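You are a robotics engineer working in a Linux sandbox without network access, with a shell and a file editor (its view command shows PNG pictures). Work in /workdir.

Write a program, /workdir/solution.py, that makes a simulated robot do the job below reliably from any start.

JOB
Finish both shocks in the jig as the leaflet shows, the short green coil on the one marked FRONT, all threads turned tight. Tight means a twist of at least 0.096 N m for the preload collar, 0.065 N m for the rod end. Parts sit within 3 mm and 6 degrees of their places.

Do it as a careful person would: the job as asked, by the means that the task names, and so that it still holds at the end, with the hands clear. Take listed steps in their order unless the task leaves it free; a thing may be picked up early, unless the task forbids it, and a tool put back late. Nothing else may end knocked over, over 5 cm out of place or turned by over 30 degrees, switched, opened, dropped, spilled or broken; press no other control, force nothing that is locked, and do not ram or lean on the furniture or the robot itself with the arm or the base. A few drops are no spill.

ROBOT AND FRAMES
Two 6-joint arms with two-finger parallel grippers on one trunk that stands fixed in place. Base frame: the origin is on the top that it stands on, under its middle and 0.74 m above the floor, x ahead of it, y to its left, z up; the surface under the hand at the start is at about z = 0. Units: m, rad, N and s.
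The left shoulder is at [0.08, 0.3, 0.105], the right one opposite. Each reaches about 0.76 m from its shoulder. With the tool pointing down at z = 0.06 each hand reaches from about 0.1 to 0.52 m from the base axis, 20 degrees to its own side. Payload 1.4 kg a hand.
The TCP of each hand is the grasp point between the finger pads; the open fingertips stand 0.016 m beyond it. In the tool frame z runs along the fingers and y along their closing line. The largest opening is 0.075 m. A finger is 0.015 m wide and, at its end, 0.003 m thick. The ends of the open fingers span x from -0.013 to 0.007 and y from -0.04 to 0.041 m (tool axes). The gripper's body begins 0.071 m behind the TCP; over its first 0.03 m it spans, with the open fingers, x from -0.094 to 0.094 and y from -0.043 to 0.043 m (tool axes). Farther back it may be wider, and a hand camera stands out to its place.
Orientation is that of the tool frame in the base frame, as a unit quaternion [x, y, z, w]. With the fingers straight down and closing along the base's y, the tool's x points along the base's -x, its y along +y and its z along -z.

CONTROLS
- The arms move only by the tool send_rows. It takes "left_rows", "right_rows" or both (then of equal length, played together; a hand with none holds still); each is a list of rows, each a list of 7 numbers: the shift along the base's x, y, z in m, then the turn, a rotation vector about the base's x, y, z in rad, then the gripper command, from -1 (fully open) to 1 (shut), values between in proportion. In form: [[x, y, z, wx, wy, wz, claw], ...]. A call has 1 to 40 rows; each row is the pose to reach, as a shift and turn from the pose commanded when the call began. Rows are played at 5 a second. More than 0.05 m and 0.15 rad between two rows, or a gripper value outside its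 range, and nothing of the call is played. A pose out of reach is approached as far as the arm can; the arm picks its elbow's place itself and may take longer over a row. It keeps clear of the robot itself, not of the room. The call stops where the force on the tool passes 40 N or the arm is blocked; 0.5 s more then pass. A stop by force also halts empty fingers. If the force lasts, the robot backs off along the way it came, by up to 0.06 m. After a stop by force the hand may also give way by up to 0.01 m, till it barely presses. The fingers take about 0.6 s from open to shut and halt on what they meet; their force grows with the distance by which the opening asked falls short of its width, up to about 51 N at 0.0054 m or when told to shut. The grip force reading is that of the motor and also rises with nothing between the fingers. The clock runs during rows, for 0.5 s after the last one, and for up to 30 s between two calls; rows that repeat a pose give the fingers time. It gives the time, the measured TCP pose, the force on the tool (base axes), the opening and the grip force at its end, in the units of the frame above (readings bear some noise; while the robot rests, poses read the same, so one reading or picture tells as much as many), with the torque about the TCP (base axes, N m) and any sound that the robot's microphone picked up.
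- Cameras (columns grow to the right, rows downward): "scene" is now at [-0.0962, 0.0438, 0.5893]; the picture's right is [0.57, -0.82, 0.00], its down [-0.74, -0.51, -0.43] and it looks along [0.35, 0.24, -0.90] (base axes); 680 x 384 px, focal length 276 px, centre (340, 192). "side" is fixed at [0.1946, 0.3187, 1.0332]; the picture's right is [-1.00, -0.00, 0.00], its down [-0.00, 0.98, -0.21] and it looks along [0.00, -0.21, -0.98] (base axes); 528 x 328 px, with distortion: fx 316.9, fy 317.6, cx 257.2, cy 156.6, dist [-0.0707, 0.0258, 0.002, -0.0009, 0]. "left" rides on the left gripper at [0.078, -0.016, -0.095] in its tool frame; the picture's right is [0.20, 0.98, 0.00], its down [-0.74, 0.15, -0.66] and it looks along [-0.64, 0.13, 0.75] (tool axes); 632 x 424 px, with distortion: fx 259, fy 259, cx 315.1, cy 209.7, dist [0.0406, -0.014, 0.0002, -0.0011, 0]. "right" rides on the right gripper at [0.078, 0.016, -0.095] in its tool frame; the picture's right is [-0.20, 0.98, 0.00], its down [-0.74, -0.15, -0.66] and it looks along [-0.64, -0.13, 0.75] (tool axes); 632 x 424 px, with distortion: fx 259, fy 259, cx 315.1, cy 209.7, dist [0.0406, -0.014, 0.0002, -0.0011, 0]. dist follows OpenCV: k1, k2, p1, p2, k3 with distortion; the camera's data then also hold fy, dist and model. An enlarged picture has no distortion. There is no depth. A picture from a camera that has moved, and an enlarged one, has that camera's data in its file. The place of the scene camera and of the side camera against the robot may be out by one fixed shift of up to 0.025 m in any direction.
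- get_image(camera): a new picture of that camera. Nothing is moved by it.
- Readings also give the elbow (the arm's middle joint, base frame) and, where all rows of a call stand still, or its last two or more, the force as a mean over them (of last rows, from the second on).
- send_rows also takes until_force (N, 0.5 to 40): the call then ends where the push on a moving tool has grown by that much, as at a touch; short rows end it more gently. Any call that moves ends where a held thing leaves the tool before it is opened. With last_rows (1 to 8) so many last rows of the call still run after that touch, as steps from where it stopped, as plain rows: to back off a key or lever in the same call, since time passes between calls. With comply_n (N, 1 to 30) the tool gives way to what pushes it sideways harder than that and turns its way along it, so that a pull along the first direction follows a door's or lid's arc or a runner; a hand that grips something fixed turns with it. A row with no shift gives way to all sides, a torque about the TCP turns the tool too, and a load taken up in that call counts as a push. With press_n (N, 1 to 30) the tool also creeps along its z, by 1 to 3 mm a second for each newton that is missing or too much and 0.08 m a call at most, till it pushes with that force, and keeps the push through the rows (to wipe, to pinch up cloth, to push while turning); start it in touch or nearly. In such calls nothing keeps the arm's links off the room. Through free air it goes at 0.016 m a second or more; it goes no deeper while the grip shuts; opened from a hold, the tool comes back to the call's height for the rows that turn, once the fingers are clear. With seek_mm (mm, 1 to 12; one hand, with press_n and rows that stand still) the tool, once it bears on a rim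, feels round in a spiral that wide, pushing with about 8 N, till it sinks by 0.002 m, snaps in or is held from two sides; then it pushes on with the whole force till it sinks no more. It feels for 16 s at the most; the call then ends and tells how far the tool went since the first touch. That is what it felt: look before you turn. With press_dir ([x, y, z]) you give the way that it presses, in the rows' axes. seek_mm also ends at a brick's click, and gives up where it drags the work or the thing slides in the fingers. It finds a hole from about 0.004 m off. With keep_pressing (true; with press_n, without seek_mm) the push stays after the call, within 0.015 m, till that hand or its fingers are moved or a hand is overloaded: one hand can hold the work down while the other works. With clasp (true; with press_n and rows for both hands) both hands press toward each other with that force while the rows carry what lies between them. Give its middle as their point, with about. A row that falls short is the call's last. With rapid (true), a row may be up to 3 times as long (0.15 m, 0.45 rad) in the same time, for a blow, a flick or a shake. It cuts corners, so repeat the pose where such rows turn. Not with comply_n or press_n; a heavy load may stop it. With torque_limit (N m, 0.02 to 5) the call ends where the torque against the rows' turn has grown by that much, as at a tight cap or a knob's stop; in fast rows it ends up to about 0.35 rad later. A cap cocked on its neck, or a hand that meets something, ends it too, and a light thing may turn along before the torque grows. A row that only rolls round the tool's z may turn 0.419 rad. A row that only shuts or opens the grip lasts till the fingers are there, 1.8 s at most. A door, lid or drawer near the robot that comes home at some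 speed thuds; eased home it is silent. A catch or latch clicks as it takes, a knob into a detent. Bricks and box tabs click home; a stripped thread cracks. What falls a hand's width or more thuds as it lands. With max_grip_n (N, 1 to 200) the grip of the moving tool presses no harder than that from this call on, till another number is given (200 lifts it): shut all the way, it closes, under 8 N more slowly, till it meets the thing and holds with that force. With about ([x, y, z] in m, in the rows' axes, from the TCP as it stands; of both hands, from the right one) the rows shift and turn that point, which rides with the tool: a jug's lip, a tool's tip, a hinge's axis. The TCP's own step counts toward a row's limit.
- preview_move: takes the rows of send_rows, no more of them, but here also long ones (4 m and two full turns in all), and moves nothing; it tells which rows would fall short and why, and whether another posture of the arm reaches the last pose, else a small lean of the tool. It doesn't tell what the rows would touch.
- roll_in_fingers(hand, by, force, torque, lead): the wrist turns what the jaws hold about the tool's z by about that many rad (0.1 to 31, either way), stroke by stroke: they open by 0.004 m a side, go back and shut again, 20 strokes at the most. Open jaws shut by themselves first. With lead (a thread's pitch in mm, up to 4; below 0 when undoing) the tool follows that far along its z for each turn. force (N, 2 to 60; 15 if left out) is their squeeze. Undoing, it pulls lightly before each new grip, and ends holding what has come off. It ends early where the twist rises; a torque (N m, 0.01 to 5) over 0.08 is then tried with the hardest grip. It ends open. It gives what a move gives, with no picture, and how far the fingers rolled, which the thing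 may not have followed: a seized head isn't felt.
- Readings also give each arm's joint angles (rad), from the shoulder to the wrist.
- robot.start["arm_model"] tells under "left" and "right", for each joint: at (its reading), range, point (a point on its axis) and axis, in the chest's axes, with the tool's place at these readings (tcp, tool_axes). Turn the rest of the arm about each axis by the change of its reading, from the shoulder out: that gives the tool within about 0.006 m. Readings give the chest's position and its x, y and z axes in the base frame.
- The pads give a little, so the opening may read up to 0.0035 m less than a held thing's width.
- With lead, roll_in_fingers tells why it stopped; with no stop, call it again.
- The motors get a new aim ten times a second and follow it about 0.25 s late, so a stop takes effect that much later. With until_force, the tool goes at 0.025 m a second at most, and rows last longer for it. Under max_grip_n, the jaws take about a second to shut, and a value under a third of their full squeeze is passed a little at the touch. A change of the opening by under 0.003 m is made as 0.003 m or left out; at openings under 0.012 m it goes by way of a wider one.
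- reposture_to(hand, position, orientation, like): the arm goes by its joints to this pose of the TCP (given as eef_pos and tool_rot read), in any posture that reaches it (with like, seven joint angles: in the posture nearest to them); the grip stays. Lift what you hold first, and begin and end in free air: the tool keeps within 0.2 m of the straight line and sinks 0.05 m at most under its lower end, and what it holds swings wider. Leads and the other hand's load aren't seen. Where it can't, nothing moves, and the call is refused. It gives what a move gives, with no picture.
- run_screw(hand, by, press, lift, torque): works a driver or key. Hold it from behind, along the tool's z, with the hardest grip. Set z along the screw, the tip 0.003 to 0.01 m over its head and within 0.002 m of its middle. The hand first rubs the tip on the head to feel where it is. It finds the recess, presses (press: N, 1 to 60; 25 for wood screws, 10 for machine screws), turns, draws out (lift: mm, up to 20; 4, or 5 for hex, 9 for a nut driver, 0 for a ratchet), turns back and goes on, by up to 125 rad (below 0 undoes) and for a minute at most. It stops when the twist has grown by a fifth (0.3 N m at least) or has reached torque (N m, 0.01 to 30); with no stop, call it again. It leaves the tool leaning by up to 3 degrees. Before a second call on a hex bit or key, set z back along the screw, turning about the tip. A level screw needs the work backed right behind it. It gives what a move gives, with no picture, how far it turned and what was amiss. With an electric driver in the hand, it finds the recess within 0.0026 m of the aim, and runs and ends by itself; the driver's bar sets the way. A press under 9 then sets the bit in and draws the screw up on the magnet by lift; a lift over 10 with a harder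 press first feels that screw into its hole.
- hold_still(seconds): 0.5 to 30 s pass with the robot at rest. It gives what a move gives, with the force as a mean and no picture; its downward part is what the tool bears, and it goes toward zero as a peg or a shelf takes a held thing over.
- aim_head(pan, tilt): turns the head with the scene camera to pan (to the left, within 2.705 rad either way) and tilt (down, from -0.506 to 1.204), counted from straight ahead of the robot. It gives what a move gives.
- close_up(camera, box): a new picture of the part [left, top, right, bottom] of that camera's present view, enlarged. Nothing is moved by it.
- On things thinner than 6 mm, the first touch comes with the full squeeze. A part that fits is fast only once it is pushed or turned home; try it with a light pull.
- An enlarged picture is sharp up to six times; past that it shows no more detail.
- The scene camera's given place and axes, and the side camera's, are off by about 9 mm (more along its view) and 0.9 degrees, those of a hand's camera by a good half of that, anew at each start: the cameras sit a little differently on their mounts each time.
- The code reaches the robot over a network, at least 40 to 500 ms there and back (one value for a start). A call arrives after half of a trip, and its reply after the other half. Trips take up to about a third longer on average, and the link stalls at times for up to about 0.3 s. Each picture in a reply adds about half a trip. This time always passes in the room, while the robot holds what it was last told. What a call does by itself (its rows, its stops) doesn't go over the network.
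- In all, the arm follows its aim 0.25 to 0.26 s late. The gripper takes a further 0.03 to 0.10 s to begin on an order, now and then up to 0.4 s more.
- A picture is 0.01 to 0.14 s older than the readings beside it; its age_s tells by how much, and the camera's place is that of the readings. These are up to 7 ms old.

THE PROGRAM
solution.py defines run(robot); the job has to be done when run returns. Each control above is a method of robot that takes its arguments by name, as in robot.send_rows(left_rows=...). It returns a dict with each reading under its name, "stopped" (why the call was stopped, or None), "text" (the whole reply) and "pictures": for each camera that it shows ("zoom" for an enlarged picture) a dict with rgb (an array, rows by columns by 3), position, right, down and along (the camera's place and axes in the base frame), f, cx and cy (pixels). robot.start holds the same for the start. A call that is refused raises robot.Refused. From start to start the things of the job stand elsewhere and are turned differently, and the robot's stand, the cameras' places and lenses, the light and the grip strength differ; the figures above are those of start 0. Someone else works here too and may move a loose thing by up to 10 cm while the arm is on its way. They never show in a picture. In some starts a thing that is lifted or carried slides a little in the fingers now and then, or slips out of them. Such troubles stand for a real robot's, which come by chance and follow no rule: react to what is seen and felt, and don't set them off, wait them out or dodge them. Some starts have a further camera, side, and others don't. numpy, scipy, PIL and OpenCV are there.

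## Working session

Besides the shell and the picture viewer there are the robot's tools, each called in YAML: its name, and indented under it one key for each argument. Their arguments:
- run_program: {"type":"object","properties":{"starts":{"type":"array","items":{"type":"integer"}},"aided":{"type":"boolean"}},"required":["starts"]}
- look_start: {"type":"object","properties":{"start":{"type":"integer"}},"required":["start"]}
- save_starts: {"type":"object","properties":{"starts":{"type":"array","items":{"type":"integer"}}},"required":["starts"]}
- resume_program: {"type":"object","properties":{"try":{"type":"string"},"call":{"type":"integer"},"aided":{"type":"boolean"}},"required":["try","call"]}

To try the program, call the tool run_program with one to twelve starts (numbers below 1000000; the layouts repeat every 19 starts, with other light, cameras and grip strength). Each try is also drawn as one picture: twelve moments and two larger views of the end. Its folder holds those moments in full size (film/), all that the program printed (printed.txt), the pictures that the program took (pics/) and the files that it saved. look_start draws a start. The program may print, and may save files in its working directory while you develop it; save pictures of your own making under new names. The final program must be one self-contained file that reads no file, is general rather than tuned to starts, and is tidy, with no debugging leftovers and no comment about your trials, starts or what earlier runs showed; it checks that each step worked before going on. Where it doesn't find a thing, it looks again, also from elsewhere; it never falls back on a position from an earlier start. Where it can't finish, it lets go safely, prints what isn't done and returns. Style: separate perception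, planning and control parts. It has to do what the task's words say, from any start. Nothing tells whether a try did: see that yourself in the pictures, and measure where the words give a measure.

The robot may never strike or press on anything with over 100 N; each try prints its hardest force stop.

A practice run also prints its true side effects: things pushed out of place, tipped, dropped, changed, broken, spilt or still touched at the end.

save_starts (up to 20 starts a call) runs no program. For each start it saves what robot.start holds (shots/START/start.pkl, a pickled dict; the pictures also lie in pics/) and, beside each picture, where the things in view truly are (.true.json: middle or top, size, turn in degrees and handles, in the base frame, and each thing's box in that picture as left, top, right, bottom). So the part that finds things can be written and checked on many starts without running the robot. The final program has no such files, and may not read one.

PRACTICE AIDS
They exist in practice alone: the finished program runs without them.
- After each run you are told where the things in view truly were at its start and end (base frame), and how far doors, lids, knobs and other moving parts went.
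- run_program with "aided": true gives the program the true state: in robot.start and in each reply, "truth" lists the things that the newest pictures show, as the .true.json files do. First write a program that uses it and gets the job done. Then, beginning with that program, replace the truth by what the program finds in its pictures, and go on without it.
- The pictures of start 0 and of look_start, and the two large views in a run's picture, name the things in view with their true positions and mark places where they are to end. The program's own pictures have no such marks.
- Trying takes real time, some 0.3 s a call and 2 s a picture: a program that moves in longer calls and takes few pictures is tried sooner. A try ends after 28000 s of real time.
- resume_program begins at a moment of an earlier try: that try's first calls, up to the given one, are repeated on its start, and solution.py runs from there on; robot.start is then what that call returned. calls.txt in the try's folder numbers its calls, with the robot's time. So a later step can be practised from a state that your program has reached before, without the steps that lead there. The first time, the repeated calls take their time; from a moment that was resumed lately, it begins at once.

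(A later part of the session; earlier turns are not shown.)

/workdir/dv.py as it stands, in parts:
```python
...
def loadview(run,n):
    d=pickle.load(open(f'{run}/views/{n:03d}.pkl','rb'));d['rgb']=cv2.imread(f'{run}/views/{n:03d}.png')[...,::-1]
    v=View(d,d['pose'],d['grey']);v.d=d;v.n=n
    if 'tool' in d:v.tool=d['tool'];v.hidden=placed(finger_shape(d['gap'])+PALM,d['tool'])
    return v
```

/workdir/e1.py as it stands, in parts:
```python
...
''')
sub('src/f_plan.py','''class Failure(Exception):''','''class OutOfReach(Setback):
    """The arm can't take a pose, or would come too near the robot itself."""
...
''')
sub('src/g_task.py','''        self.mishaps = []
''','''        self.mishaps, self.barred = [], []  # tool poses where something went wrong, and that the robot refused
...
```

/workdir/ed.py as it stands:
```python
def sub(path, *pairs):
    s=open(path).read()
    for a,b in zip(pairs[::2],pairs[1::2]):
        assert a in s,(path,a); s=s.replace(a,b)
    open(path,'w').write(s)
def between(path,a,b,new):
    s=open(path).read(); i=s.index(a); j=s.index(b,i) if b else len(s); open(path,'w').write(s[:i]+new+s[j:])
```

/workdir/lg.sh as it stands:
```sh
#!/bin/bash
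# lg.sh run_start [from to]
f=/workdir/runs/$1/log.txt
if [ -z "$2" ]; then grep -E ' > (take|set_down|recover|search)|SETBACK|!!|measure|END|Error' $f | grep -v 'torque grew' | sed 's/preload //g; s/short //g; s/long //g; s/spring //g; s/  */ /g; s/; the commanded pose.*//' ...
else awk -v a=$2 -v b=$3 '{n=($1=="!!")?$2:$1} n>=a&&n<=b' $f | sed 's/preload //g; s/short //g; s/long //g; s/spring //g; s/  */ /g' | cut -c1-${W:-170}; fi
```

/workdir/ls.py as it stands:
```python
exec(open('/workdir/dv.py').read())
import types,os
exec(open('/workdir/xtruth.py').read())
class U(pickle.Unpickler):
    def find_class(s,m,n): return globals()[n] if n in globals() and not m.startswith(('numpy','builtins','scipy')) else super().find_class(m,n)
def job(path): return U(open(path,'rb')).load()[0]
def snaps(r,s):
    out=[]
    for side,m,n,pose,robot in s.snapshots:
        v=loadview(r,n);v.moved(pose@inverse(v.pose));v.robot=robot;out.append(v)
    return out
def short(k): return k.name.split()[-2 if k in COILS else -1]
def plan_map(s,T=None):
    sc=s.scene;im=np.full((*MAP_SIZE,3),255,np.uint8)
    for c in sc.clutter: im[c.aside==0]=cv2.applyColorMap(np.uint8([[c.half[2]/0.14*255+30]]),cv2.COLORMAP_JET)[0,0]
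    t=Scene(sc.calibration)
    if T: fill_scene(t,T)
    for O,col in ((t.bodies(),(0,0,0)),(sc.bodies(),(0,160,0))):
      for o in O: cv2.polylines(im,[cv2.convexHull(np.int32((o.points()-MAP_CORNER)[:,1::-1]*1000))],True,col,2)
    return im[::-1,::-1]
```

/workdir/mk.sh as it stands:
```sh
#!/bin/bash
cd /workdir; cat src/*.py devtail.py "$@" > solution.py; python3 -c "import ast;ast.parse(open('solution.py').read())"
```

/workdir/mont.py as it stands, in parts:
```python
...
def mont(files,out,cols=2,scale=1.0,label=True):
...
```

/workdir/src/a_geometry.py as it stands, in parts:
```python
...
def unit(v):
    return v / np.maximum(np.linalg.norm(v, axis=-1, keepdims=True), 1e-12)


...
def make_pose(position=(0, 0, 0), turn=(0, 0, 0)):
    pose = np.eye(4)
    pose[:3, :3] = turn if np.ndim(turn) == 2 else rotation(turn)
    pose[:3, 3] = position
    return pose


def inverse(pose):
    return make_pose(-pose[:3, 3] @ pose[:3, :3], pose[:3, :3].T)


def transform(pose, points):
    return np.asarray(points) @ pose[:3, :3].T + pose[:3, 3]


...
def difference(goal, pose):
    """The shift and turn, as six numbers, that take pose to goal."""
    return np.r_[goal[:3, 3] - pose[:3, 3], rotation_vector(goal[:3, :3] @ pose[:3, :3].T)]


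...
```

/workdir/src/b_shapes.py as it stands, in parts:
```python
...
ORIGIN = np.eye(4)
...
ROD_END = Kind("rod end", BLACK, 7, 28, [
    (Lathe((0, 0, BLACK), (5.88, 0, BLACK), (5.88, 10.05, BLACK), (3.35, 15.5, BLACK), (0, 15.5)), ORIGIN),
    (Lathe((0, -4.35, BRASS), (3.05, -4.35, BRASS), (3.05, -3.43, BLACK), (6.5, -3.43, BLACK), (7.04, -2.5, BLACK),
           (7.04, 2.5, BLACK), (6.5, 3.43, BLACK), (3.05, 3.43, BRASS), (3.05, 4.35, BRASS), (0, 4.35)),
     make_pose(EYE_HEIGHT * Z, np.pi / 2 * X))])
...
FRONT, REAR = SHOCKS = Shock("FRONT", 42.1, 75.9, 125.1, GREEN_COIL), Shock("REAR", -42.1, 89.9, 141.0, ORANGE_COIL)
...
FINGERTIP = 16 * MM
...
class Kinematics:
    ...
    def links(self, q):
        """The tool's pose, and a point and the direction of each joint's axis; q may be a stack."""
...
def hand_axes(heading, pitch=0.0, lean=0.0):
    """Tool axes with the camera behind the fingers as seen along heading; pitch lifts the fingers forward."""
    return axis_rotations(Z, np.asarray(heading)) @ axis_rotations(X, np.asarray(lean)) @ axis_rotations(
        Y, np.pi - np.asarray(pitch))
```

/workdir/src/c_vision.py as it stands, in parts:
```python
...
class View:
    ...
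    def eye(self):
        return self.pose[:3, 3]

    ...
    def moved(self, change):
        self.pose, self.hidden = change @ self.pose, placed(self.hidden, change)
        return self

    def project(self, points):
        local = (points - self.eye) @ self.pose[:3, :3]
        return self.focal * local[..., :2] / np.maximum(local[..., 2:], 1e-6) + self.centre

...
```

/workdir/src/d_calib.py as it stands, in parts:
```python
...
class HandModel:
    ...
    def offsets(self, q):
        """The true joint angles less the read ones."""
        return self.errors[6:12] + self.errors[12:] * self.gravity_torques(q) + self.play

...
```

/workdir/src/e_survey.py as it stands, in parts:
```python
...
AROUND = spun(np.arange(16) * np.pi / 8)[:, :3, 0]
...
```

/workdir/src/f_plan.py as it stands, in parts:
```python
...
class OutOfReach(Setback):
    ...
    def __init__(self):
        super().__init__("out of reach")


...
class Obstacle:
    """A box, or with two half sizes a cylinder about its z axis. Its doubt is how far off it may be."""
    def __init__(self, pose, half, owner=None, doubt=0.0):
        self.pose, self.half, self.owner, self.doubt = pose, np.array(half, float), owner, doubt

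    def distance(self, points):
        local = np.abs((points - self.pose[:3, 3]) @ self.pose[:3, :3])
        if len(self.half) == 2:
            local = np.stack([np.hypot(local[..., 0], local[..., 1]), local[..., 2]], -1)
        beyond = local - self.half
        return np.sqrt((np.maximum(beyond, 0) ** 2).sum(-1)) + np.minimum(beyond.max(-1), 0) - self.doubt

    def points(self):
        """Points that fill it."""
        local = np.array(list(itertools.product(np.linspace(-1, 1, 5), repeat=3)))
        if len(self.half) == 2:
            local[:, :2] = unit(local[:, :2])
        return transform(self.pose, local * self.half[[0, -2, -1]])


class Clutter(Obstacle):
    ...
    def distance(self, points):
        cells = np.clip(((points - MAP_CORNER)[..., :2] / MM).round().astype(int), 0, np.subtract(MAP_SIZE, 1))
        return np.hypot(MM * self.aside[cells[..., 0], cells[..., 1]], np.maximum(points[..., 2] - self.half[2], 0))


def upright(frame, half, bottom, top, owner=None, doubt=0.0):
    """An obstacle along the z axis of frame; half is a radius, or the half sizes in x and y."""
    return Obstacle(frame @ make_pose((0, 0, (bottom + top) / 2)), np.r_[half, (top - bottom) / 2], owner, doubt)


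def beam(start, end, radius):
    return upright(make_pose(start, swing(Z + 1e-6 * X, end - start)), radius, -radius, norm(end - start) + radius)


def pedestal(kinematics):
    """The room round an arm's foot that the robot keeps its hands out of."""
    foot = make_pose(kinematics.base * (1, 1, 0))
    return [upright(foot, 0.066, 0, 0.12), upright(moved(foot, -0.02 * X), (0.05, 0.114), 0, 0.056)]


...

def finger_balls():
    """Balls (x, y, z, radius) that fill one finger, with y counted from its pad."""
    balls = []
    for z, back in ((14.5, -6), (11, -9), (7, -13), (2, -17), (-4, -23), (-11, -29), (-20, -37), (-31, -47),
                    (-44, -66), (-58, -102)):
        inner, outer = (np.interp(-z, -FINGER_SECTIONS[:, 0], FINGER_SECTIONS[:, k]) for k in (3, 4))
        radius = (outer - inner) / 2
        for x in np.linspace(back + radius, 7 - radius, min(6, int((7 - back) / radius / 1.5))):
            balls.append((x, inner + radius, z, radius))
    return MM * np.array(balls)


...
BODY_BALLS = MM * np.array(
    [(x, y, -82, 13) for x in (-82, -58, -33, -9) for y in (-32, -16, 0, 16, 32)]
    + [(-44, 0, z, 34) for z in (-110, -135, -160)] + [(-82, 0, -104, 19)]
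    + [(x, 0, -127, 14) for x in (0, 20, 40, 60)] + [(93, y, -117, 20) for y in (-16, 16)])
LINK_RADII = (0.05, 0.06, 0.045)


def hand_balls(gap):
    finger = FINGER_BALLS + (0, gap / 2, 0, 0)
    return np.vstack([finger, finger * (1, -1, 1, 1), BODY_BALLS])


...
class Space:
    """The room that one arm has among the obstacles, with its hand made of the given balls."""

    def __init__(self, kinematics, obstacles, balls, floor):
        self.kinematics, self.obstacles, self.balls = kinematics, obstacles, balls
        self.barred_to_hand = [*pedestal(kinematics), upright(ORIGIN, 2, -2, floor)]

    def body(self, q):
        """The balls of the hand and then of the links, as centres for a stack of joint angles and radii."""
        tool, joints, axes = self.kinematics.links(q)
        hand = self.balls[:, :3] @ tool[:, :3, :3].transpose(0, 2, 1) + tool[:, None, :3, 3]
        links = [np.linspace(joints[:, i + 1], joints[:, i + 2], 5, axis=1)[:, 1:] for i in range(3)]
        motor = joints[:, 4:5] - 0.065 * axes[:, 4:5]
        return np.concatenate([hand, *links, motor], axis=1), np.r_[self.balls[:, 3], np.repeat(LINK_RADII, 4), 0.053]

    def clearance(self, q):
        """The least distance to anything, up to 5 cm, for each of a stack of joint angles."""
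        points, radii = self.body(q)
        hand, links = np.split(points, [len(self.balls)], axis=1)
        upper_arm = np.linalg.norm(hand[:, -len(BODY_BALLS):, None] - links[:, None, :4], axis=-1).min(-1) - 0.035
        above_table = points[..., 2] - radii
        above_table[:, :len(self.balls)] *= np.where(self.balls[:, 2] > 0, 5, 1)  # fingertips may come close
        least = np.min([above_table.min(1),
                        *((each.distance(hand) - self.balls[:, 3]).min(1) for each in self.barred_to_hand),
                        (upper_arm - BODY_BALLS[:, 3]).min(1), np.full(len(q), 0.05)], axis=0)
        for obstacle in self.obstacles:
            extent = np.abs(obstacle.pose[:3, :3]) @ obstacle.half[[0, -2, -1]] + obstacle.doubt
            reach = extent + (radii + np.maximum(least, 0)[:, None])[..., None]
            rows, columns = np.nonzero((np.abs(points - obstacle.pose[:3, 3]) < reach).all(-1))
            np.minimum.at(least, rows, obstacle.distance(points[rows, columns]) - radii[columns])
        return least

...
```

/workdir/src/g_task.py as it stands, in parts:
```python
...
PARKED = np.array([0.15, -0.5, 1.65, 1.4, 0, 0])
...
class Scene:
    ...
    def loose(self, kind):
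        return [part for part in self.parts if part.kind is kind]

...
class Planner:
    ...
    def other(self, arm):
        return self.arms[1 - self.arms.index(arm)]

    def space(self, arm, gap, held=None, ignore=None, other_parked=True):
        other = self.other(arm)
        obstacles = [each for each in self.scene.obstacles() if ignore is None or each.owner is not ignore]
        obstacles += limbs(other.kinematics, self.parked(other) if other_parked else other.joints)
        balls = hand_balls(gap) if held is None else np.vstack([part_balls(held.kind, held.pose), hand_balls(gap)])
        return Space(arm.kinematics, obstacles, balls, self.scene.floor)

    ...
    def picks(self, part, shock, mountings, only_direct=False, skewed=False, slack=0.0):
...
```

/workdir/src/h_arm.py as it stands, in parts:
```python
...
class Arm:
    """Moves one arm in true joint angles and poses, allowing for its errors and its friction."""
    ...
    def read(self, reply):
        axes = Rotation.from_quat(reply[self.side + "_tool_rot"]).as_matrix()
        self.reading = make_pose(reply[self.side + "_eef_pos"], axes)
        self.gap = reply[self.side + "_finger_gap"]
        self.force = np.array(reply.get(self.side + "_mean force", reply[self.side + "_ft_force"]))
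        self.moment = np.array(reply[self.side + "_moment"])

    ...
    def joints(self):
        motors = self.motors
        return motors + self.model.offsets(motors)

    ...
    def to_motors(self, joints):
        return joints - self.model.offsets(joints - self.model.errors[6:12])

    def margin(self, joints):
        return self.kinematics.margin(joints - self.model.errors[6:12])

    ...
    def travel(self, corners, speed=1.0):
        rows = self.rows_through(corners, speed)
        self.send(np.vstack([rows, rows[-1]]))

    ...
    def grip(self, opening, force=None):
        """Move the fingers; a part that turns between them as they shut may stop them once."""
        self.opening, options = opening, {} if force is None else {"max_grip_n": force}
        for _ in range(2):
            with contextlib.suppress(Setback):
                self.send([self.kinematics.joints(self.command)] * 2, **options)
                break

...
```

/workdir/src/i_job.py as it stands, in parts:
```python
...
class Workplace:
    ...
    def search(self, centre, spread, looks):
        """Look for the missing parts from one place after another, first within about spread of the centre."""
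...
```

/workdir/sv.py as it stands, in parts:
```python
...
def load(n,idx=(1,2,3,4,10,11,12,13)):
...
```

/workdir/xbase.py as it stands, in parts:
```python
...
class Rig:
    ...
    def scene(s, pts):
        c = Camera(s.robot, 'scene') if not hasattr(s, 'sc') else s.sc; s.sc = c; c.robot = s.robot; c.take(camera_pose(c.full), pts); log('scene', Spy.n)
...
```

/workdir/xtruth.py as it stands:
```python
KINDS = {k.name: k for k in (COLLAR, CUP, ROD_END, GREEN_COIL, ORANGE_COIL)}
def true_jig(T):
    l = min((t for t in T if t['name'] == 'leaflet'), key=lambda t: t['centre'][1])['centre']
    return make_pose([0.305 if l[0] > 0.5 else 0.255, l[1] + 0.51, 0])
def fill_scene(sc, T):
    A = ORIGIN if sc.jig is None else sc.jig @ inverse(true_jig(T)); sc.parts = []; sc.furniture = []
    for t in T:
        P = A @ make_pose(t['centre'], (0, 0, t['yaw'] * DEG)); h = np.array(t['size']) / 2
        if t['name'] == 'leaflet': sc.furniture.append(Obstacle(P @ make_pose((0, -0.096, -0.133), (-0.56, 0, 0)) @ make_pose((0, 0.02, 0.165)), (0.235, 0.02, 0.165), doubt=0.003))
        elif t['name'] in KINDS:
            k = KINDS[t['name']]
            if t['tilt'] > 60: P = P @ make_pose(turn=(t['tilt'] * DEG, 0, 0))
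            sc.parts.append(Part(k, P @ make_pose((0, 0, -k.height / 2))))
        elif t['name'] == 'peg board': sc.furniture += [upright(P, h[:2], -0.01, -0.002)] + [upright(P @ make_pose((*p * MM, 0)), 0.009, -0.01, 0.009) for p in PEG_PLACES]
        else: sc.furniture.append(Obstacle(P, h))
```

```bash
cd /workdir; ./lg.sh 036_start50 | tail -42 | grep -v "recover\|SETBACK" | cut -c1-200; echo; ./lg.sh 036_start62; echo;  ./lg.sh 036_start59 | tail -12
```

```text
 497 > take Pick(left rod end<[352.7 -93.6 7.7] z[-0.98 -0.13 -0.14]> 3.83 th-59 w23 True) t=924
 609 measure rod end FRONT -> 0.0017
 609 > take Pick(left rod end<[116.9 221.3 7.7] z[ 0.09 -0.98 -0.14]> 2.75 th68 w23 True) t=1229
 !! 610 send_rows None ["left hand out of reach, approached as far as the arm can: row 10 (row 10: the arm would meet the robot's 
 611 > take Pick(right rod end<[116.9 221.3 7.7] z[ 0.09 -0.98 -0.14]> 1.49 th-52 w20 False) t=1235
 !! 613 send_rows None ["right hand out of reach, approached as far as the arm can: row 20 (row 20: the arm would meet the robot's
 614 > take Pick(right rod end<[116.9 221.3 7.7] z[ 0.09 -0.98 -0.14]> 1.00 th-59 w19 False) t=1247
 !! 616 send_rows None ["right hand out of reach, approached as far as the arm can: row 3 (row 3: the arm would meet the robot's b
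 617 > take Pick(left rod end<[116.9 221.3 7.7] z[ 0.09 -0.98 -0.14]> 0.76 th91 w19 False) t=1252
 !! 619 send_rows None ["left hand out of reach, approached as far as the arm can: row 13 (row 13: the arm would meet the robot's 
 620 > take Pick(left rod end<[116.9 221.3 7.7] z[ 0.09 -0.98 -0.14]> 0.70 th179 w34 False) t=1263
 !! 624 send_rows None ["left hand out of reach, approached as far as the arm can: row 1 (row 1: the arm would meet the robot's bo
 !! 626 send_rows None ["left hand out of reach, approached as far as the arm can: row 1 (row 1: the arm would meet the robot's bo
 627 > search [0.12 0.21 0.01] 0.1200 8 t=1276
 633 > take Pick(left rod end<[116.8 219. 9. ] z[ 0.07 -0.98 -0.19]> 0.61 th179 w34 False) t=1286
 !! 634 send_rows None ["left hand out of reach, approached as far as the arm can: row 18 (row 18: the arm would meet the robot's 
 635 > take Pick(right rod end<[116.8 219. 9. ] z[ 0.07 -0.98 -0.19]> 0.46 th-64 w27 False) t=1295
 !! 637 send_rows None ["right hand out of reach, approached as far as the arm can: row 22 (row 22: the arm would meet the robot's
 638 > take Pick(left rod end<[116.8 219. 9. ] z[ 0.07 -0.98 -0.19]> 0.39 th180 w34 False) t=1306
 !! 640 send_rows None ["left hand out of reach, approached as far as the arm can: row 10 (row 10: the arm would meet the robot's 
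 !! 641 send_rows None ["left hand out of reach, approached as far as the arm can: row 1 (row 1: the arm would meet the robot's bo
 !! 643 send_rows None ["left hand out of reach, approached as far as the arm can: row 1 (row 1: the arm would meet the robot's bo
 if self.advance(kind, shock) and self.confirm(kind, shock, felt=kind is ROD_END):
END cpu 55.388930663

70 > search [ 0.3 -0.09 0. ] 0.3000 22 t=80
 88 > take Pick(left collar<[252.8 -59.3 0.6] z[ 0.01 -0.01 1. ]> 4.11 th40 w39 True) t=95
 180 SETBACK in run: the collar does not come tight
 180 SETBACK in tighten: the collar does not come tight
 180 > recover t=326
 183 measure collar FRONT -> 0.0009
 200 measure collar FRONT -> -0.0001
 200 > take Pick(right collar<[ 295.2 -347.4 0.1] z[ 0.01 -0.01 1. ]> 3.99 th20 w39 True) t=361
 324 measure collar REAR -> 0.0009
 324 > take Pick(right green coil<[ 295.8 -208.6 0.7] z[0.01 0.02 1. ]> 4.22 th29 w35 True) t=607
 355 measure green coil FRONT -> 0.0015
 355 > take Pick(right orange coil<[200.8 195.7 0.3] z[0.01 0.02 1. ]> 4.20 th40 w35 True) t=663
 391 measure orange coil REAR -> 0.0002
 391 > take Pick(left cup<[ 105.8 -106.1 1.8] z[ 0.02 -0.01 1. ]> 4.24 th29 w37 True) t=731
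 395 SETBACK in take: the cup is not where it was
 395 > recover t=743
 396 > search [ 0.11 -0.11 0.01] 0.1200 8 t=745
 405 > take Pick(right cup<[ 24.3 -123.1 1.5] z[0. 0.01 1. ]> 3.57 th40 w37 True) t=761
 435 measure cup FRONT -> 0.0002
 435 > take Pick(right cup<[ 140.4 -248.3 1.2] z[ 0. -0.01 1. ]> 3.16 th-9 w37 True) t=820
 474 measure cup REAR -> 0.0020
 474 > take Pick(right rod end<[ 342.9 -358.9 7.5] z[ 0.28 0.95 -0.14]> 3.63 th92 w23 True) t=882
 582 measure rod end FRONT -> 0.0014
 582 > take Pick(left rod end<[190. -29.4 8.8] z[-0.2 -0.97 -0.16]> 3.68 th100 w23 True) t=1176
 610 SETBACK in settle: the hand is held up
 611 SETBACK in run: the hand is held up
 611 > recover t=1230
 613 > set_down left REAR t=1232
 619 > take Pick(right rod end<[297.7 238.3 7.6] z[ 0.18 -0.97 -0.14]> 3.83 th-59 w23 True) t=1250
 725 measure rod end REAR -> 0.0010
END cpu 62.358397813

 439 measure cup REAR -> 0.0005
 439 > take Pick(right rod end<[ 352.8 -157.9 8.9] z[ 0.02 -0.99 -0.12]> 4.02 th-59 w23 True) t=923
 546 measure rod end FRONT -> 0.0004
 546 > take Pick(right rod end<[325. -85.2 7.9] z[ 0.87 -0.48 -0.12]> 3.36 th92 w23 True) t=1218
 564 SETBACK in run: the rod end can't be made out in the fingers
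 564 > recover t=1252
 565 > set_down right REAR t=1255
 571 > take Pick(right rod end<[341.3 -31.5 7.6] z[ 0.35 -0.93 -0.14]> 3.96 th-59 w23 True) t=1270
 !! 657 send_rows stopped in row 3 (left hand): the held thing left the tool
 657 SETBACK in follow: stopped in row 3 (left hand): the held thing left the tool
 686 measure rod end REAR -> 0.0005
END cpu 57.988766767
```

```bash
cd /workdir && cat > x12.py <<'EOF'

def run(robot):
    out=[];seed=int(os.getcwd().split('start')[-1]);rng=np.random.default_rng(seed)
    side='left' if seed%2==0 else 'right'
    a=Arm(robot,side);K=a.kinematics;L=Arm(robot,'left');O=pedestal(L.kinematics)
    if side=='right': L.travel([PARKED])
    a.travel([np.array([-0.7 if side=='left' else 1.0,-0.3,1.6,1.5,0,0])])
    for gap in (0.04,0.02,0.0):
        a.grip(gap);sp=Space(K,[],hand_balls(gap),-1);sp.barred_to_hand=[];n=0
        while n<400:
            T=make_pose(rng.uniform((0.02,0.13,0.015),(0.19,0.3,0.06)),hand_axes(rng.uniform(-3.14,3.14),rng.uniform(-0.8,0.8),rng.uniform(-0.4,0.4)))
            q=K.joints(T)
            if K.margin(q)<0.05: continue
            A=moved(T,0.06*unit((T[:3,3]-L.kinematics.base)*(1,1,0)))
            if K.margin(K.joints(A))<0.05: continue
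            pts,r=sp.body(q[None]);m=len(sp.balls);d=min((o.distance(pts[0,:m])-r[:m]).min() for o in O)
            if not -0.012<d<0.02 or sp.clearance(q[None])[0]<0: continue
            n+=1
            try: t=robot.preview_move(**{side+'_rows':[[*difference(P,a.command).tolist(),1-2*gap/0.075] for P in (A,T)]})['text']
            except robot.Refused as e: t='REFUSED '+str(e)
            out.append((gap,T,d,t))
    pickle.dump(out,open('prev.pkl','wb'))
EOF
./mk.sh x12.py
```

```text
(no output)
```

run_program:
  starts: [50,31]
  aided: true

```text
start 50: the program ran to its end; ended at 234 s after 1204 calls; force stops 0; side effects: none; picture: runs/037_start50/film.png
truly, at the start (base frame, m): short green coil middle [0.331, -0.037, 0.034], turned 163.0 degrees; spring cup middle [0.165, -0.009, 0.006], turned 94.0 degrees; long orange coil middle [0.323, 0.132, 0.042], turned 177.0 degrees; spring cup middle [0.196, 0.091, 0.006], turned 51.0 degrees; preload collar middle [0.112, -0.03, 0.005], turned -145.0 degrees; rod end middle [0.341, -0.092, 0.006], turned -82.0 degrees; preload collar middle [0.094, 0.125, 0.005], turned 123.0 degrees; rod end middle [0.117, 0.206, 0.006], turned 7.0 degrees; mug middle [0.52, 0.4, 0.048], turned 130.0 degrees; stripped gear middle [0.259, -0.335, 0.02], turned -90.0 degrees; peg board middle [0.235, -0.168, 0.01], turned -90.0 degrees; peg board middle [0.235, 0.188, 0.01], turned -90.0 degrees; gear board middle [0.215, -0.335, 0.011], turned -90.0 degrees; leaflet middle [0.493, 0.061, 0.133], turned -97.0 degrees; leaflet middle [0.484, -0.5, 0.133], turned -91.0 degrees
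truly, at the end (base frame, m): short green coil middle [0.331, -0.037, 0.034], turned 163.0 degrees; spring cup middle [0.165, -0.009, 0.006], turned 94.0 degrees; long orange coil middle [0.323, 0.132, 0.042], turned 177.0 degrees; spring cup middle [0.196, 0.091, 0.006], turned 51.0 degrees; preload collar middle [0.112, -0.03, 0.005], turned -145.0 degrees; rod end middle [0.341, -0.092, 0.006], turned -82.0 degrees; preload collar middle [0.094, 0.125, 0.005], turned 123.0 degrees; rod end middle [0.117, 0.206, 0.006], turned 7.0 degrees; peg board middle [0.235, 0.188, 0.01], turned -90.0 degrees; stripped gear middle [0.259, -0.335, 0.02], turned -90.0 degrees; peg board middle [0.235, -0.168, 0.01], turned -90.0 degrees; gear board middle [0.215, -0.335, 0.011], turned -90.0 degrees; leaflet middle [0.493, 0.061, 0.133], turned -97.0 degrees; leaflet middle [0.484, -0.5, 0.133], turned -91.0 degrees; mug middle [0.52, 0.4, 0.048], turned 130.0 degrees

start 31: the program ran to its end; ended at 190 s after 1205 calls; force stops 0; side effects: none; picture: runs/037_start31/film.png
truly, at the start (base frame, m): short green coil middle [0.331, -0.037, 0.034], turned 163.0 degrees; spring cup middle [0.165, -0.009, 0.006], turned 94.0 degrees; long orange coil middle [0.323, 0.132, 0.042], turned 177.0 degrees; spring cup middle [0.196, 0.091, 0.006], turned 51.0 degrees; preload collar middle [0.112, -0.03, 0.005], turned -145.0 degrees; rod end middle [0.341, -0.092, 0.006], turned -82.0 degrees; preload collar middle [0.094, 0.125, 0.005], turned 123.0 degrees; rod end middle [0.117, 0.206, 0.006], turned 7.0 degrees; mug middle [0.52, 0.4, 0.048], turned 130.0 degrees; stripped gear middle [0.259, -0.335, 0.02], turned -90.0 degrees; peg board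 middle [0.235, -0.168, 0.01], turned -90.0 degrees; peg board middle [0.235, 0.188, 0.01], turned -90.0 degrees; gear board middle [0.215, -0.335, 0.011], turned -90.0 degrees; leaflet middle [0.493, 0.061, 0.133], turned -97.0 degrees; new gear middle [0.171, -0.335, 0.02], turned -90.0 degrees; leaflet middle [0.484, -0.5, 0.133], turned -91.0 degrees
truly, at the end (base frame, m): short green coil middle [0.331, -0.037, 0.034], turned 163.0 degrees; spring cup middle [0.165, -0.009, 0.006], turned 94.0 degrees; long orange coil middle [0.323, 0.132, 0.042], turned 177.0 degrees; spring cup middle [0.196, 0.091, 0.006], turned 51.0 degrees; preload collar middle [0.112, -0.03, 0.005], turned -145.0 degrees; rod end middle [0.341, -0.092, 0.006], turned -82.0 degrees; preload collar middle [0.094, 0.125, 0.005], turned 123.0 degrees; rod end middle [0.117, 0.206, 0.006], turned 7.0 degrees; peg board middle [0.235, -0.168, 0.01], turned -90.0 degrees; peg board middle [0.235, 0.188, 0.01], turned -90.0 degrees; new gear middle [0.171, -0.335, 0.02], turned -90.0 degrees; stripped gear middle [0.259, -0.335, 0.02], turned -90.0 degrees; gear board middle [0.215, -0.335, 0.011], turned -90.0 degrees; mug middle [0.52, 0.4, 0.048], turned 130.0 degrees; leaflet middle [0.493, 0.061, 0.133], turned -97.0 degrees
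```

```bash
cd /workdir && cat > t33.py <<'EOF'
exec(open('ls.py').read())
import re,collections
from scipy.optimize import differential_evolution,minimize
s=job('runs/034_start50/done6.pkl');K=s.arms[0].kinematics
D=[]
for r in ('50','31'):
    d=pickle.load(open(f'runs/037_start{r}/prev.pkl','rb'));print(collections.Counter(t[:75] for *_,t in d).most_common(6))
    D+=[(*e,r) for e in d if e[3].startswith('every') or ("short: row 2 (row 2: the arm would meet the robot's body" in e[3])]
G=np.array([d[0] for d in D]);T=np.array([d[1] for d in D]);B=np.array(['meet' in d[3] for d in D]);d0=np.array([d[2] for d in D])*1000;S=np.array([d[4] for d in D])
SH=np.array([float(re.search(r'by ([\d.]+) m',d[3])[1]) if b else 0 for d,b in zip(D,B)])
for r in ('50','31'):
  for g in (0.04,0.02,0):
    k=(S==r)&(G==g);print(r,g,[(lo,int(B[k&(d0>=lo)&(d0<lo+4)].sum()),int((k&(d0>=lo)&(d0<lo+4)).sum())) for lo in range(-12,20,4)])
print(np.percentile(SH[B],[0,10,50,90,100]))
pickle.dump((G,T,B,SH,S),open('ko.pkl','wb'))
im=np.full((800,800,3),255,np.uint8)
def px(p): return int((0.32-p[1])*4000),int((0.2-p[0])*4000)
cv2.circle(im,px((0.06,0.3)),int(.066*4000),(0,0,0));cv2.rectangle(im,px((0.09,0.186)),px((-.01,0.4)),(0,0,0))
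for t,b,d in zip(T,B,d0): cv2.circle(im,px(t[:3,3]),4 if b==(d>0) and abs(d)>3 else 2,(0,0,255) if b else (0,160,0),-1)
cv2.imwrite('v/a.png',im)
EOF
python t33.py
```

```text
[('every row is in reach', 695), ("left hand would fall short: row 2 (row 2: the arm would meet the robot's bo", 338), ("left hand would fall short: row 1, 2 (row 1: the arm would meet the robot's", 130), ("left hand would fall short: row 1 (row 1: the arm would meet the robot's bo", 31), ('left hand would fall short: row 1, 2 (row 1: joint 6 at its end (1 is at th', 6)]
[('every row is in reach', 607), ("right hand would fall short: row 1, 2 (row 1: the arm would meet the robot'", 237), ("right hand would fall short: row 2 (row 2: the arm would meet the robot's b", 215), ('right hand would fall short: row 2 (row 2: the arm would meet the other arm', 116), ('right hand would fall short: row 1, 2 (row 1: the arm would meet the other ', 13), ("right hand would fall short: row 1 (row 1: the arm would meet the robot's b", 12)]
50 0.04 [(-12, 45, 48), (-8, 32, 44), (-4, 27, 59), (0, 9, 38), (4, 3, 26), (8, 1, 43), (12, 2, 38), (16, 0, 38)]
50 0.02 [(-12, 37, 41), (-8, 38, 54), (-4, 17, 47), (0, 8, 47), (4, 2, 41), (8, 1, 29), (12, 4, 49), (16, 2, 36)]
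50 0 [(-12, 43, 51), (-8, 33, 51), (-4, 20, 47), (0, 7, 48), (4, 3, 40), (8, 3, 45), (12, 1, 36), (16, 0, 37)]
31 0.04 [(-12, 41, 45), (-8, 26, 35), (-4, 13, 31), (0, 3, 28), (4, 4, 39), (8, 5, 46), (12, 0, 24), (16, 1, 25)]
31 0.02 [(-12, 26, 32), (-8, 18, 40), (-4, 17, 40), (0, 2, 41), (4, 2, 28), (8, 0, 38), (12, 0, 30), (16, 2, 41)]
31 0 [(-12, 17, 22), (-8, 22, 37), (-4, 13, 28), (0, 1, 28), (4, 0, 40), (8, 0, 40), (12, 1, 33), (16, 1, 31)]
[0.   0.   0.01 0.03 0.06]
```

View /workdir/v/a.png

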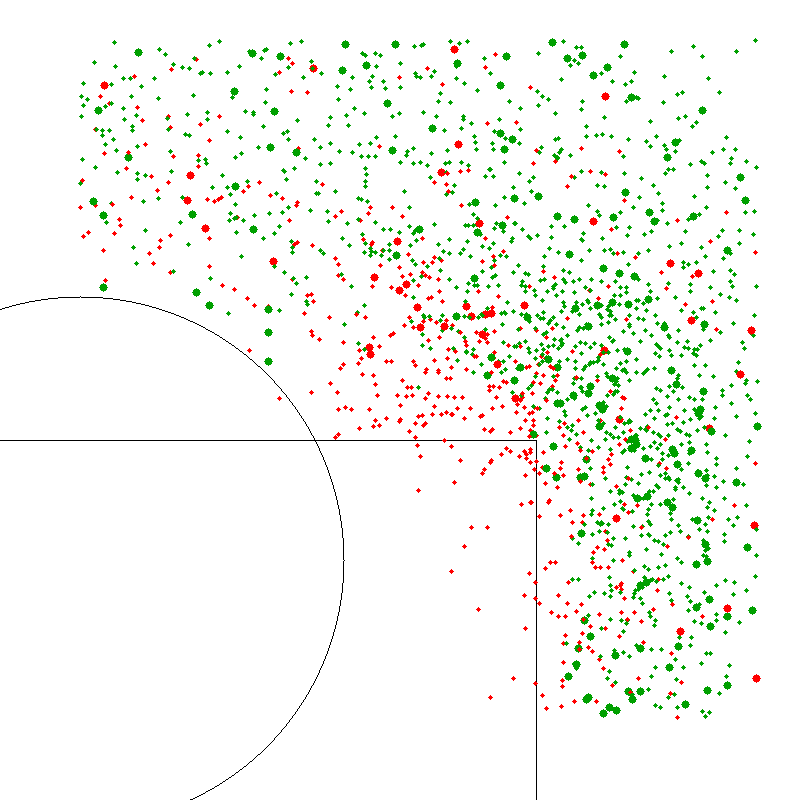

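```bash
cd /workdir && cat > t36.py <<'EOF'
exec(open('ls.py').read())
from scipy.optimize import minimize
G,T,B,SH,S=pickle.load(open('ko.pkl','rb'))
H={g:hand_balls(g) for g in set(G)}
P=np.float32([transform(t,H[g][:,:3]) for t,g in zip(T,G)]);R=np.float32(H[0.02][:,3])
def parts(p):
    x1,yh,h,rb,cx,r,hc,x0=p/1000
    box=Obstacle(make_pose(((x0+x1)/2,0.3,0)),((x1-x0)/2-rb,yh-rb,h-rb),doubt=rb)
    return (box.distance(P)-R).min(1),(upright(make_pose((cx,0.3,0)),r,0,hc).distance(P)-R).min(1)
def loss(p): return np.log1p(np.log1p(np.exp(np.clip(np.where(B,1,-1)*np.minimum(*parts(p))/0.0015,-50,50)))).sum()
for p0 in ([90,114,56,0,60,66,120,-10.],[108,110,56,15,60,58,120,0.]):
    r=minimize(loss,np.array(p0,float),method='Nelder-Mead',options=dict(maxfev=400,initial_simplex=np.vstack([p0,p0+6*np.eye(8)])))
    d=np.minimum(*parts(r.x))*1000
    print(loss(np.array(p0)),r.fun,r.x.round(1),[(lo,int(B[(d>=lo)&(d<lo+3)].sum()),int(((d>=lo)&(d<lo+3)).sum())) for lo in range(-12,21,3)])
EOF
time python t36.py
```

```text
519.5135177159275 287.93997162697815 [104.3 112.6  80.1  39.9  86.5  36.1 139.7  17.7] [(-12, 64, 66), (-9, 80, 88), (-6, 87, 116), (-3, 91, 132), (0, 57, 158), (3, 16, 140), (6, 5, 146), (9, 4, 147), (12, 5, 151), (15, 1, 136), (18, 5, 141)]
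459.3787464197757 288.6653280642085 [103.5 112.4  78.9  38.1  84.7  37.9 135.   19. ] [(-12, 67, 68), (-9, 84, 95), (-6, 86, 108), (-3, 92, 136), (0, 56, 150), (3, 18, 146), (6, 6, 152), (9, 4, 149), (12, 5, 149), (15, 1, 145), (18, 5, 142)]
real	0m37.135s
user	0m34.282s
sys	0m2.945s
```

```bash
cd /workdir && cat > t37.py <<'EOF'
exec(open('t36.py').read().split('def parts')[0])
def parts(p):
    x,z,rb,L,cx,r,z0,z1=p/1000
    return (Obstacle(make_pose((x,0.3,z)),(0,L,0),doubt=rb).distance(P)-R).min(1),(upright(make_pose((cx,0.3,0)),0,z0,z1,doubt=r).distance(P)-R).min(1)
def loss(p): return np.log1p(np.log1p(np.exp(np.clip(np.where(B,1,-1)*np.minimum(*parts(p))/0.0015,-50,50)))).sum()
for p0 in ([60,30,44,70,60,60,20,90.],[60,20,46,70,80,42,60,110.]):
    r=minimize(loss,np.array(p0,float),method='Nelder-Mead',options=dict(maxfev=450,initial_simplex=np.vstack([p0,p0+6*np.eye(8)])))
    d=np.minimum(*parts(r.x))*1000
    print(loss(np.array(p0)),r.fun,r.x.round(1),[(lo,int(B[(d>=lo)&(d<lo+3)].sum()),int(((d>=lo)&(d<lo+3)).sum())) for lo in range(-12,21,3)])
EOF
python t37.py & cat > t38.py <<'EOF'
exec(open('ls.py').read())
import glob
best=[]
for r in ('runs/036_start50','runs/036_start62'):
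  for f in glob.glob(r+'/views/*.pkl'):
    d=pickle.load(open(f,'rb'))
    for y in (.3,-.3):
        l=transform(inverse(d['pose']),np.array([0.06,y,0.04]))
        if d['f']<400 and l[2]>0.1 and abs(l[0]/l[2])<0.9 and -0.65<l[1]/l[2]<0.0: best.append((l[2],r,int(f[-7:-4]),y))
best.sort();ims=[];print(len(best))
for _,r,n,y in best[:4]:
    v=loadview(r,n);im=v.raw[...,::-1].copy()
    def poly(p,c): cv2.polylines(im,[np.int32(v.project(np.array(p)))],True,c,1)
    poly([(0.06+a*0.036,y+b*0.1,0.02) for a,b in ((1,1),(1,-1),(-1,-1),(-1,1))],(0,255,0))
    poly([(0.06+a*0.036,y+b*0.1,0.0) for a,b in ((1,1),(1,-1),(-1,-1),(-1,1))],(0,255,255))
    for z in (0.02,0.07): poly(np.array([0.06,y,z])+0.04*AROUND,(255,0,255))
    ims.append(im)
mont(ims,'v/a.png',2,1)
EOF
python t38.py; wait
```

```text
7
360.82815878878347 270.44337139818987 [ 62.6  39.8  41.3  72.5  79.2  45.4   3.7 106. ] [(-12, 63, 64), (-9, 92, 104), (-6, 94, 112), (-3, 101, 139), (0, 42, 135), (3, 16, 157), (6, 9, 156), (9, 4, 155), (12, 2, 161), (15, 5, 130), (18, 0, 155)]
401.6400334627278 269.0331058009246 [ 62.2  39.5  42.1  71.7  81.5  43.1  56.7 109.9] [(-12, 69, 71), (-9, 89, 101), (-6, 91, 111), (-3, 98, 131), (0, 43, 139), (3, 15, 150), (6, 8, 165), (9, 5, 149), (12, 2, 153), (15, 4, 139), (18, 1, 152)]
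```

View /workdir/v/a.png

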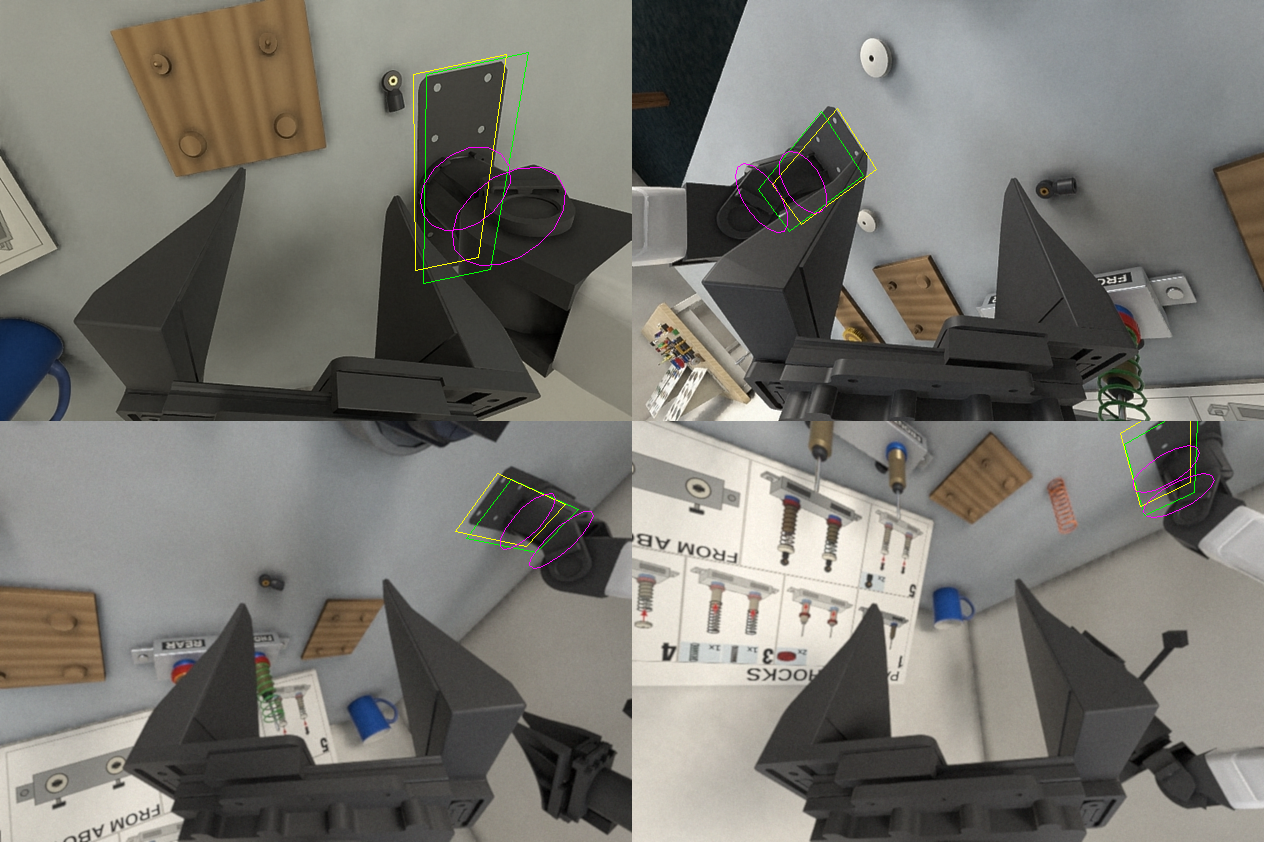

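```bash
cd /workdir && cat > e3.py <<'EOF'
exec(open('ed.py').read())
between('src/f_plan.py','def pedestal(','def finger_balls','''def keep_out(kinematics):
    """The room round an arm's foot that the robot keeps its hands out of, going by its motors' readings."""
    foot = make_pose(kinematics.base * (1, 1, 0))
    return [upright(foot, 0.02, 0.06, 0.11, doubt=0.046),
            Obstacle(moved(foot, (0.002, 0, 0.04)), (0, 0.072, 0), doubt=0.043)]


def limbs(kinematics, q):
    """An arm as obstacles, from its foot to its hand."""
    foot = make_pose(kinematics.base * (1, 1, 0))
    tool, joints, _ = kinematics.links(q)
    return [upright(foot, (0.04, 0.104), 0, 0.022), upright(foot, 0.058, 0, 0.12),
            *(beam(joints[i + 1], joints[i + 2], radius) for i, radius in enumerate(LINK_RADII)),
            upright(tool, (0.11, 0.05), -0.19, FINGERTIP)]


''')
sub('src/f_plan.py','''    def __init__(self, kinematics, obstacles, balls, floor):
        self.kinematics, self.obstacles, self.balls = kinematics, obstacles, balls
        self.barred_to_hand = [*pedestal(kinematics), upright(ORIGIN, 2, -2, floor)]
''','''    def __init__(self, model, obstacles, keep_outs, balls, floor):
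        self.kinematics, self.offsets = model.kinematics, model.offsets(REACHING_DOWN)
        self.obstacles, self.keep_outs, self.balls = obstacles, keep_outs, balls
        self.barred_to_hand = [*limbs(self.kinematics, REACHING_DOWN)[:2], upright(ORIGIN, 2, -2, floor)]
''','''        above_table = points[..., 2] - radii
''','''        hand_as_read = self.body(q - self.offsets)[0][:, :len(self.balls)]
        above_table = points[..., 2] - radii
''','''                        (upper_arm - BODY''','''                        *((each.distance(hand_as_read) - self.balls[:, 3]).min(1) for each in self.keep_outs),
                        (upper_arm - BODY''','''LINK_RADII = (0.05, 0.06, 0.045)
''','''LINK_RADII = (0.05, 0.06, 0.045)
REACHING_DOWN = np.array([0, 0.4, 1.6, 1.1, 0, 0])
''')
sub('src/g_task.py','''        return Space(arm.kinematics, obstacles, balls, self.scene.floor)''','''        keep_outs = keep_out(arm.kinematics) + keep_out(other.kinematics)
        return Space(arm.model, obstacles, keep_outs, balls, self.scene.floor)''')
EOF
python e3.py; grep -n "limbs(" src/*.py | cut -c1-170; cat > t31.py <<'EOF'
exec(open('ls.py').read())
for r in ('034','036'):
  s=job(f'runs/{r}_start50/done6.pkl');P=s.planner
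  part=s.scene.loose(ROD_END)[0]
  for sk in (False,True):
   for p in sorted(P.picks(part,REAR,{},skewed=sk),key=lambda p:-p.score)[:5]:
    a=p.arm;out=[]
    for lift in (0,p.lift/2,p.lift):
        q=a.kinematics.joints(moved(p.tool,lift*Z))
        sp=P.space(a,p.opening,ignore=part);pts,rr=sp.body(a.to_motors(q)[None]);n=len(sp.balls)
        out+=[(round(sp.clearance(q[None])[0]*1000),round(1000*min((o.distance(pts[0,:n])-rr[:n]).min() for o in sp.keep_outs)))]
    print(r,sk,a.side,round(p.score,2),p.tool[:3,0].round(2),p.tool[:3,2].round(2),round(p.opening*1000),out)
EOF
python t31.py
```

```text
src/f_plan.py:72:def limbs(kinematics, q):
src/f_plan.py:122:        self.barred_to_hand = [*limbs(self.kinematics, REACHING_DOWN)[:2], upright(ORIGIN, 2, -2, floor)]
src/g_task.py:213:        obstacles += limbs(other.kinematics, self.parked(other) if other_parked else other.joints)
src/g_task.py:236:        bodies = self.scene.bodies() + limbs(other.kinematics, self.parked(other))
src/i_job.py:58:        robot = limbs(other.kinematics, other.joints) + limbs(arm.kinematics, arm.joints)[:3]Traceback (most recent call last):
  File "/workdir/t31.py", line 6, in <module>
    for p in sorted(P.picks(part,REAR,{},skewed=sk),key=lambda p:-p.score)[:5]:
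                    ~~~~~~~^^^^^^^^^^^^^^^^^^^^^^^^
  File "/workdir/src/g_task.py", line 281, in picks
    mountings[key] = self.mounting(arm, part.kind, hold, shock)[0] if fit_to_mount else 0
                     ~~~~~~~~~~~~~^^^^^^^^^^^^^^^^^^^^^^^^^^^^^
  File "/workdir/src/g_task.py", line 263, in mounting
    scores = self.rate(arm, self.space(arm, 2 * kind.radius + 12 * MM), paths)
  File "/workdir/src/g_task.py", line 228, in rate
    for pose, factor in [(each, 0.7) for each in self.mishaps] + [(each, -1) for each in self.barred]:
                                                                                         ^^^^^^^^^^^
AttributeError: 'Planner' object has no attribute 'barred'. Did you mean: 'parked'?
```

```bash
cd /workdir && echo "Planner.barred=[]" >> ls.py && python t31.py
```

```text
034 False left 1.46 [-0.1   0.86  0.51] [-0.06  0.5  -0.86] 23 [(0, 6), (2, 1), (2, 1)]
034 False left 0.33 [-0.99 -0.12  0.01] [-0.02  0.15 -0.99] 37 [(2, 1), (2, 1), (2, 1)]
034 False left 0.26 [-0.97 -0.14  0.18] [-0.19  0.12 -0.97] 37 [(5, 4), (2, 1), (1, 1)]
034 False left 0.2 [-0.93 -0.16  0.34] [-0.36  0.1  -0.93] 37 [(6, 5), (1, 0), (2, 1)]
034 False left 0.01 [-0.85 -0.17  0.5 ] [-0.52  0.07 -0.85] 37 [(2, 4), (1, 0), (3, 1)]
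034 True left 0.31 [-0.99 -0.12  0.01] [-0.02  0.15 -0.99] 34 [(5, 5), (5, 4), (5, 4)]
034 True left 0.19 [-0.97 -0.14  0.18] [-0.19  0.12 -0.97] 34 [(8, 7), (5, 4), (5, 4)]
034 True left 0.07 [-0.11  0.92  0.38] [-0.2   0.36 -0.91] 20 [(3, 9), (6, 4), (5, 4)]
034 True left 0.04 [-0.93 -0.16  0.34] [-0.36  0.1  -0.93] 34 [(9, 8), (5, 3), (5, 3)]
034 True left -0.1 [-0.11  0.96  0.25] [-0.19  0.23 -0.96] 20 [(2, 5), (3, 5), (5, 4)]
036 False left 1.65 [-0.09  0.86  0.5 ] [-0.03  0.5  -0.86] 23 [(1, 6), (3, 1), (1, 0)]
036 True left 0.48 [-0.98 -0.11  0.15] [-0.15 -0.03 -0.99] 34 [(9, 9), (7, 7), (6, 5)]
036 True left 0.47 [-1.   -0.09 -0.02] [ 0.02 -0.01 -1.  ] 34 [(5, 5), (6, 6), (7, 6)]
036 True left 0.26 [-0.94 -0.13  0.32] [-0.32 -0.05 -0.95] 34 [(7, 11), (7, 6), (5, 4)]
036 True left 0.06 [-0.87 -0.15  0.48] [-0.47 -0.08 -0.88] 34 [(5, 11), (6, 5), (5, 3)]
036 True left -0.36 [-0.09  0.86  0.5 ] [-0.03  0.5  -0.86] 20 [(3, 7), (4, 3), (2, 1)]
```

```bash
cd /workdir && cat > t39.py <<'EOF'
exec(open('t36.py').read().split('def parts')[0])
def obs(): return [Obstacle(make_pose((.062,0.3,.04)),(0,.072,0),doubt=.042),upright(make_pose((.08,0.3,0)),0,.05,.11,doubt=.044)]
O=obs();nb=len(BODY_BALLS)
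DB=np.min([(o.distance(P[:,-nb:])-R[-nb:]).min(1) for o in O],0);DF=np.min([(o.distance(P[:,:-nb])-R[:-nb]).min(1) for o in O],0)
DF0=(O[0].distance(P[:,:-nb])-R[:-nb]).min(1);DF1=(O[1].distance(P[:,:-nb])-R[:-nb]).min(1)
k=(DB>0.012)&(DF1>0.012);G,T,B=G[k],T[k],B[k];print(k.sum(),B.sum())
def hist(d): d=d*1000;return [(lo,int(B[(d>=lo)&(d<lo+3)].sum()),int(((d>=lo)&(d<lo+3)).sum())) for lo in range(-12,21,3)]
print(hist(DF0[k]))
def dist(p):
    p=p/1000;o=Obstacle(make_pose((p[0],0.3,p[1])),(0,p[2],0),doubt=.042);out=[]
    for c in p[3:].reshape(-1,7):
        L=np.linspace(c[:3],c[3:6],8)
        for sd in (-1,1):
            loc=(L[None]+(G/2)[:,None,None]*Y)*(1,sd,1)
            out.append(o.distance(loc@T[:,:3,:3].transpose(0,2,1)+T[:,None,:3,3]).min(1)-c[6])
    return np.min(out,0)
def loss(p,w=0.0015): return np.log1p(np.log1p(np.exp(np.clip(np.where(B,1,-1)*dist(p)/w,-50,50)))).sum()
print(np.log1p(np.log1p(np.exp(np.where(B,1,-1)*DF0[k]/.0015))).sum())
for p0 in ([62,40,72, -3,2,8,-25,10,-50,14.],[62,40,72, 0,2,10,-10,4,-15,8., -15,8,-30,-35,12,-55,20]):
    p=np.array(p0)
    for w in (0.003,0.0015): p=minimize(loss,p,args=(w,),method='L-BFGS-B',options=dict(maxiter=150,eps=0.01)).x
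    print(loss(p),p.round(1),hist(dist(p)))
EOF
time python t39.py
```

```text
1322 279
[(-12, 31, 31), (-9, 46, 49), (-6, 49, 55), (-3, 56, 72), (0, 16, 82), (3, 3, 87), (6, 1, 93), (9, 1, 91), (12, 2, 88), (15, 3, 98), (18, 0, 101)]
120.51347111872406
140.97460304952693 [ 58.8  41.6  65.3  -2.7  -0.9  -0.5 -48.3   6.  -40.4  17. ] [(-12, 35, 35), (-9, 44, 44), (-6, 37, 40), (-3, 44, 65), (0, 23, 80), (3, 6, 73), (6, 8, 80), (9, 2, 101), (12, 1, 72), (15, 7, 96), (18, 1, 89)]
105.50826896092298 [ 61.3  42.5  69.   -2.9  -0.1  12.1  -0.3   2.2 -17.3   9.1   4.8  14.3 -30.9 -44.3  10.7 -23.1   4.1] [(-12, 36, 36), (-9, 38, 38), (-6, 52, 53), (-3, 50, 65), (0, 19, 77), (3, 4, 85), (6, 1, 84), (9, 0, 93), (12, 2, 97), (15, 4, 89), (18, 3, 94)]
real	0m20.148s
user	0m29.178s
sys	0m0.088s
```

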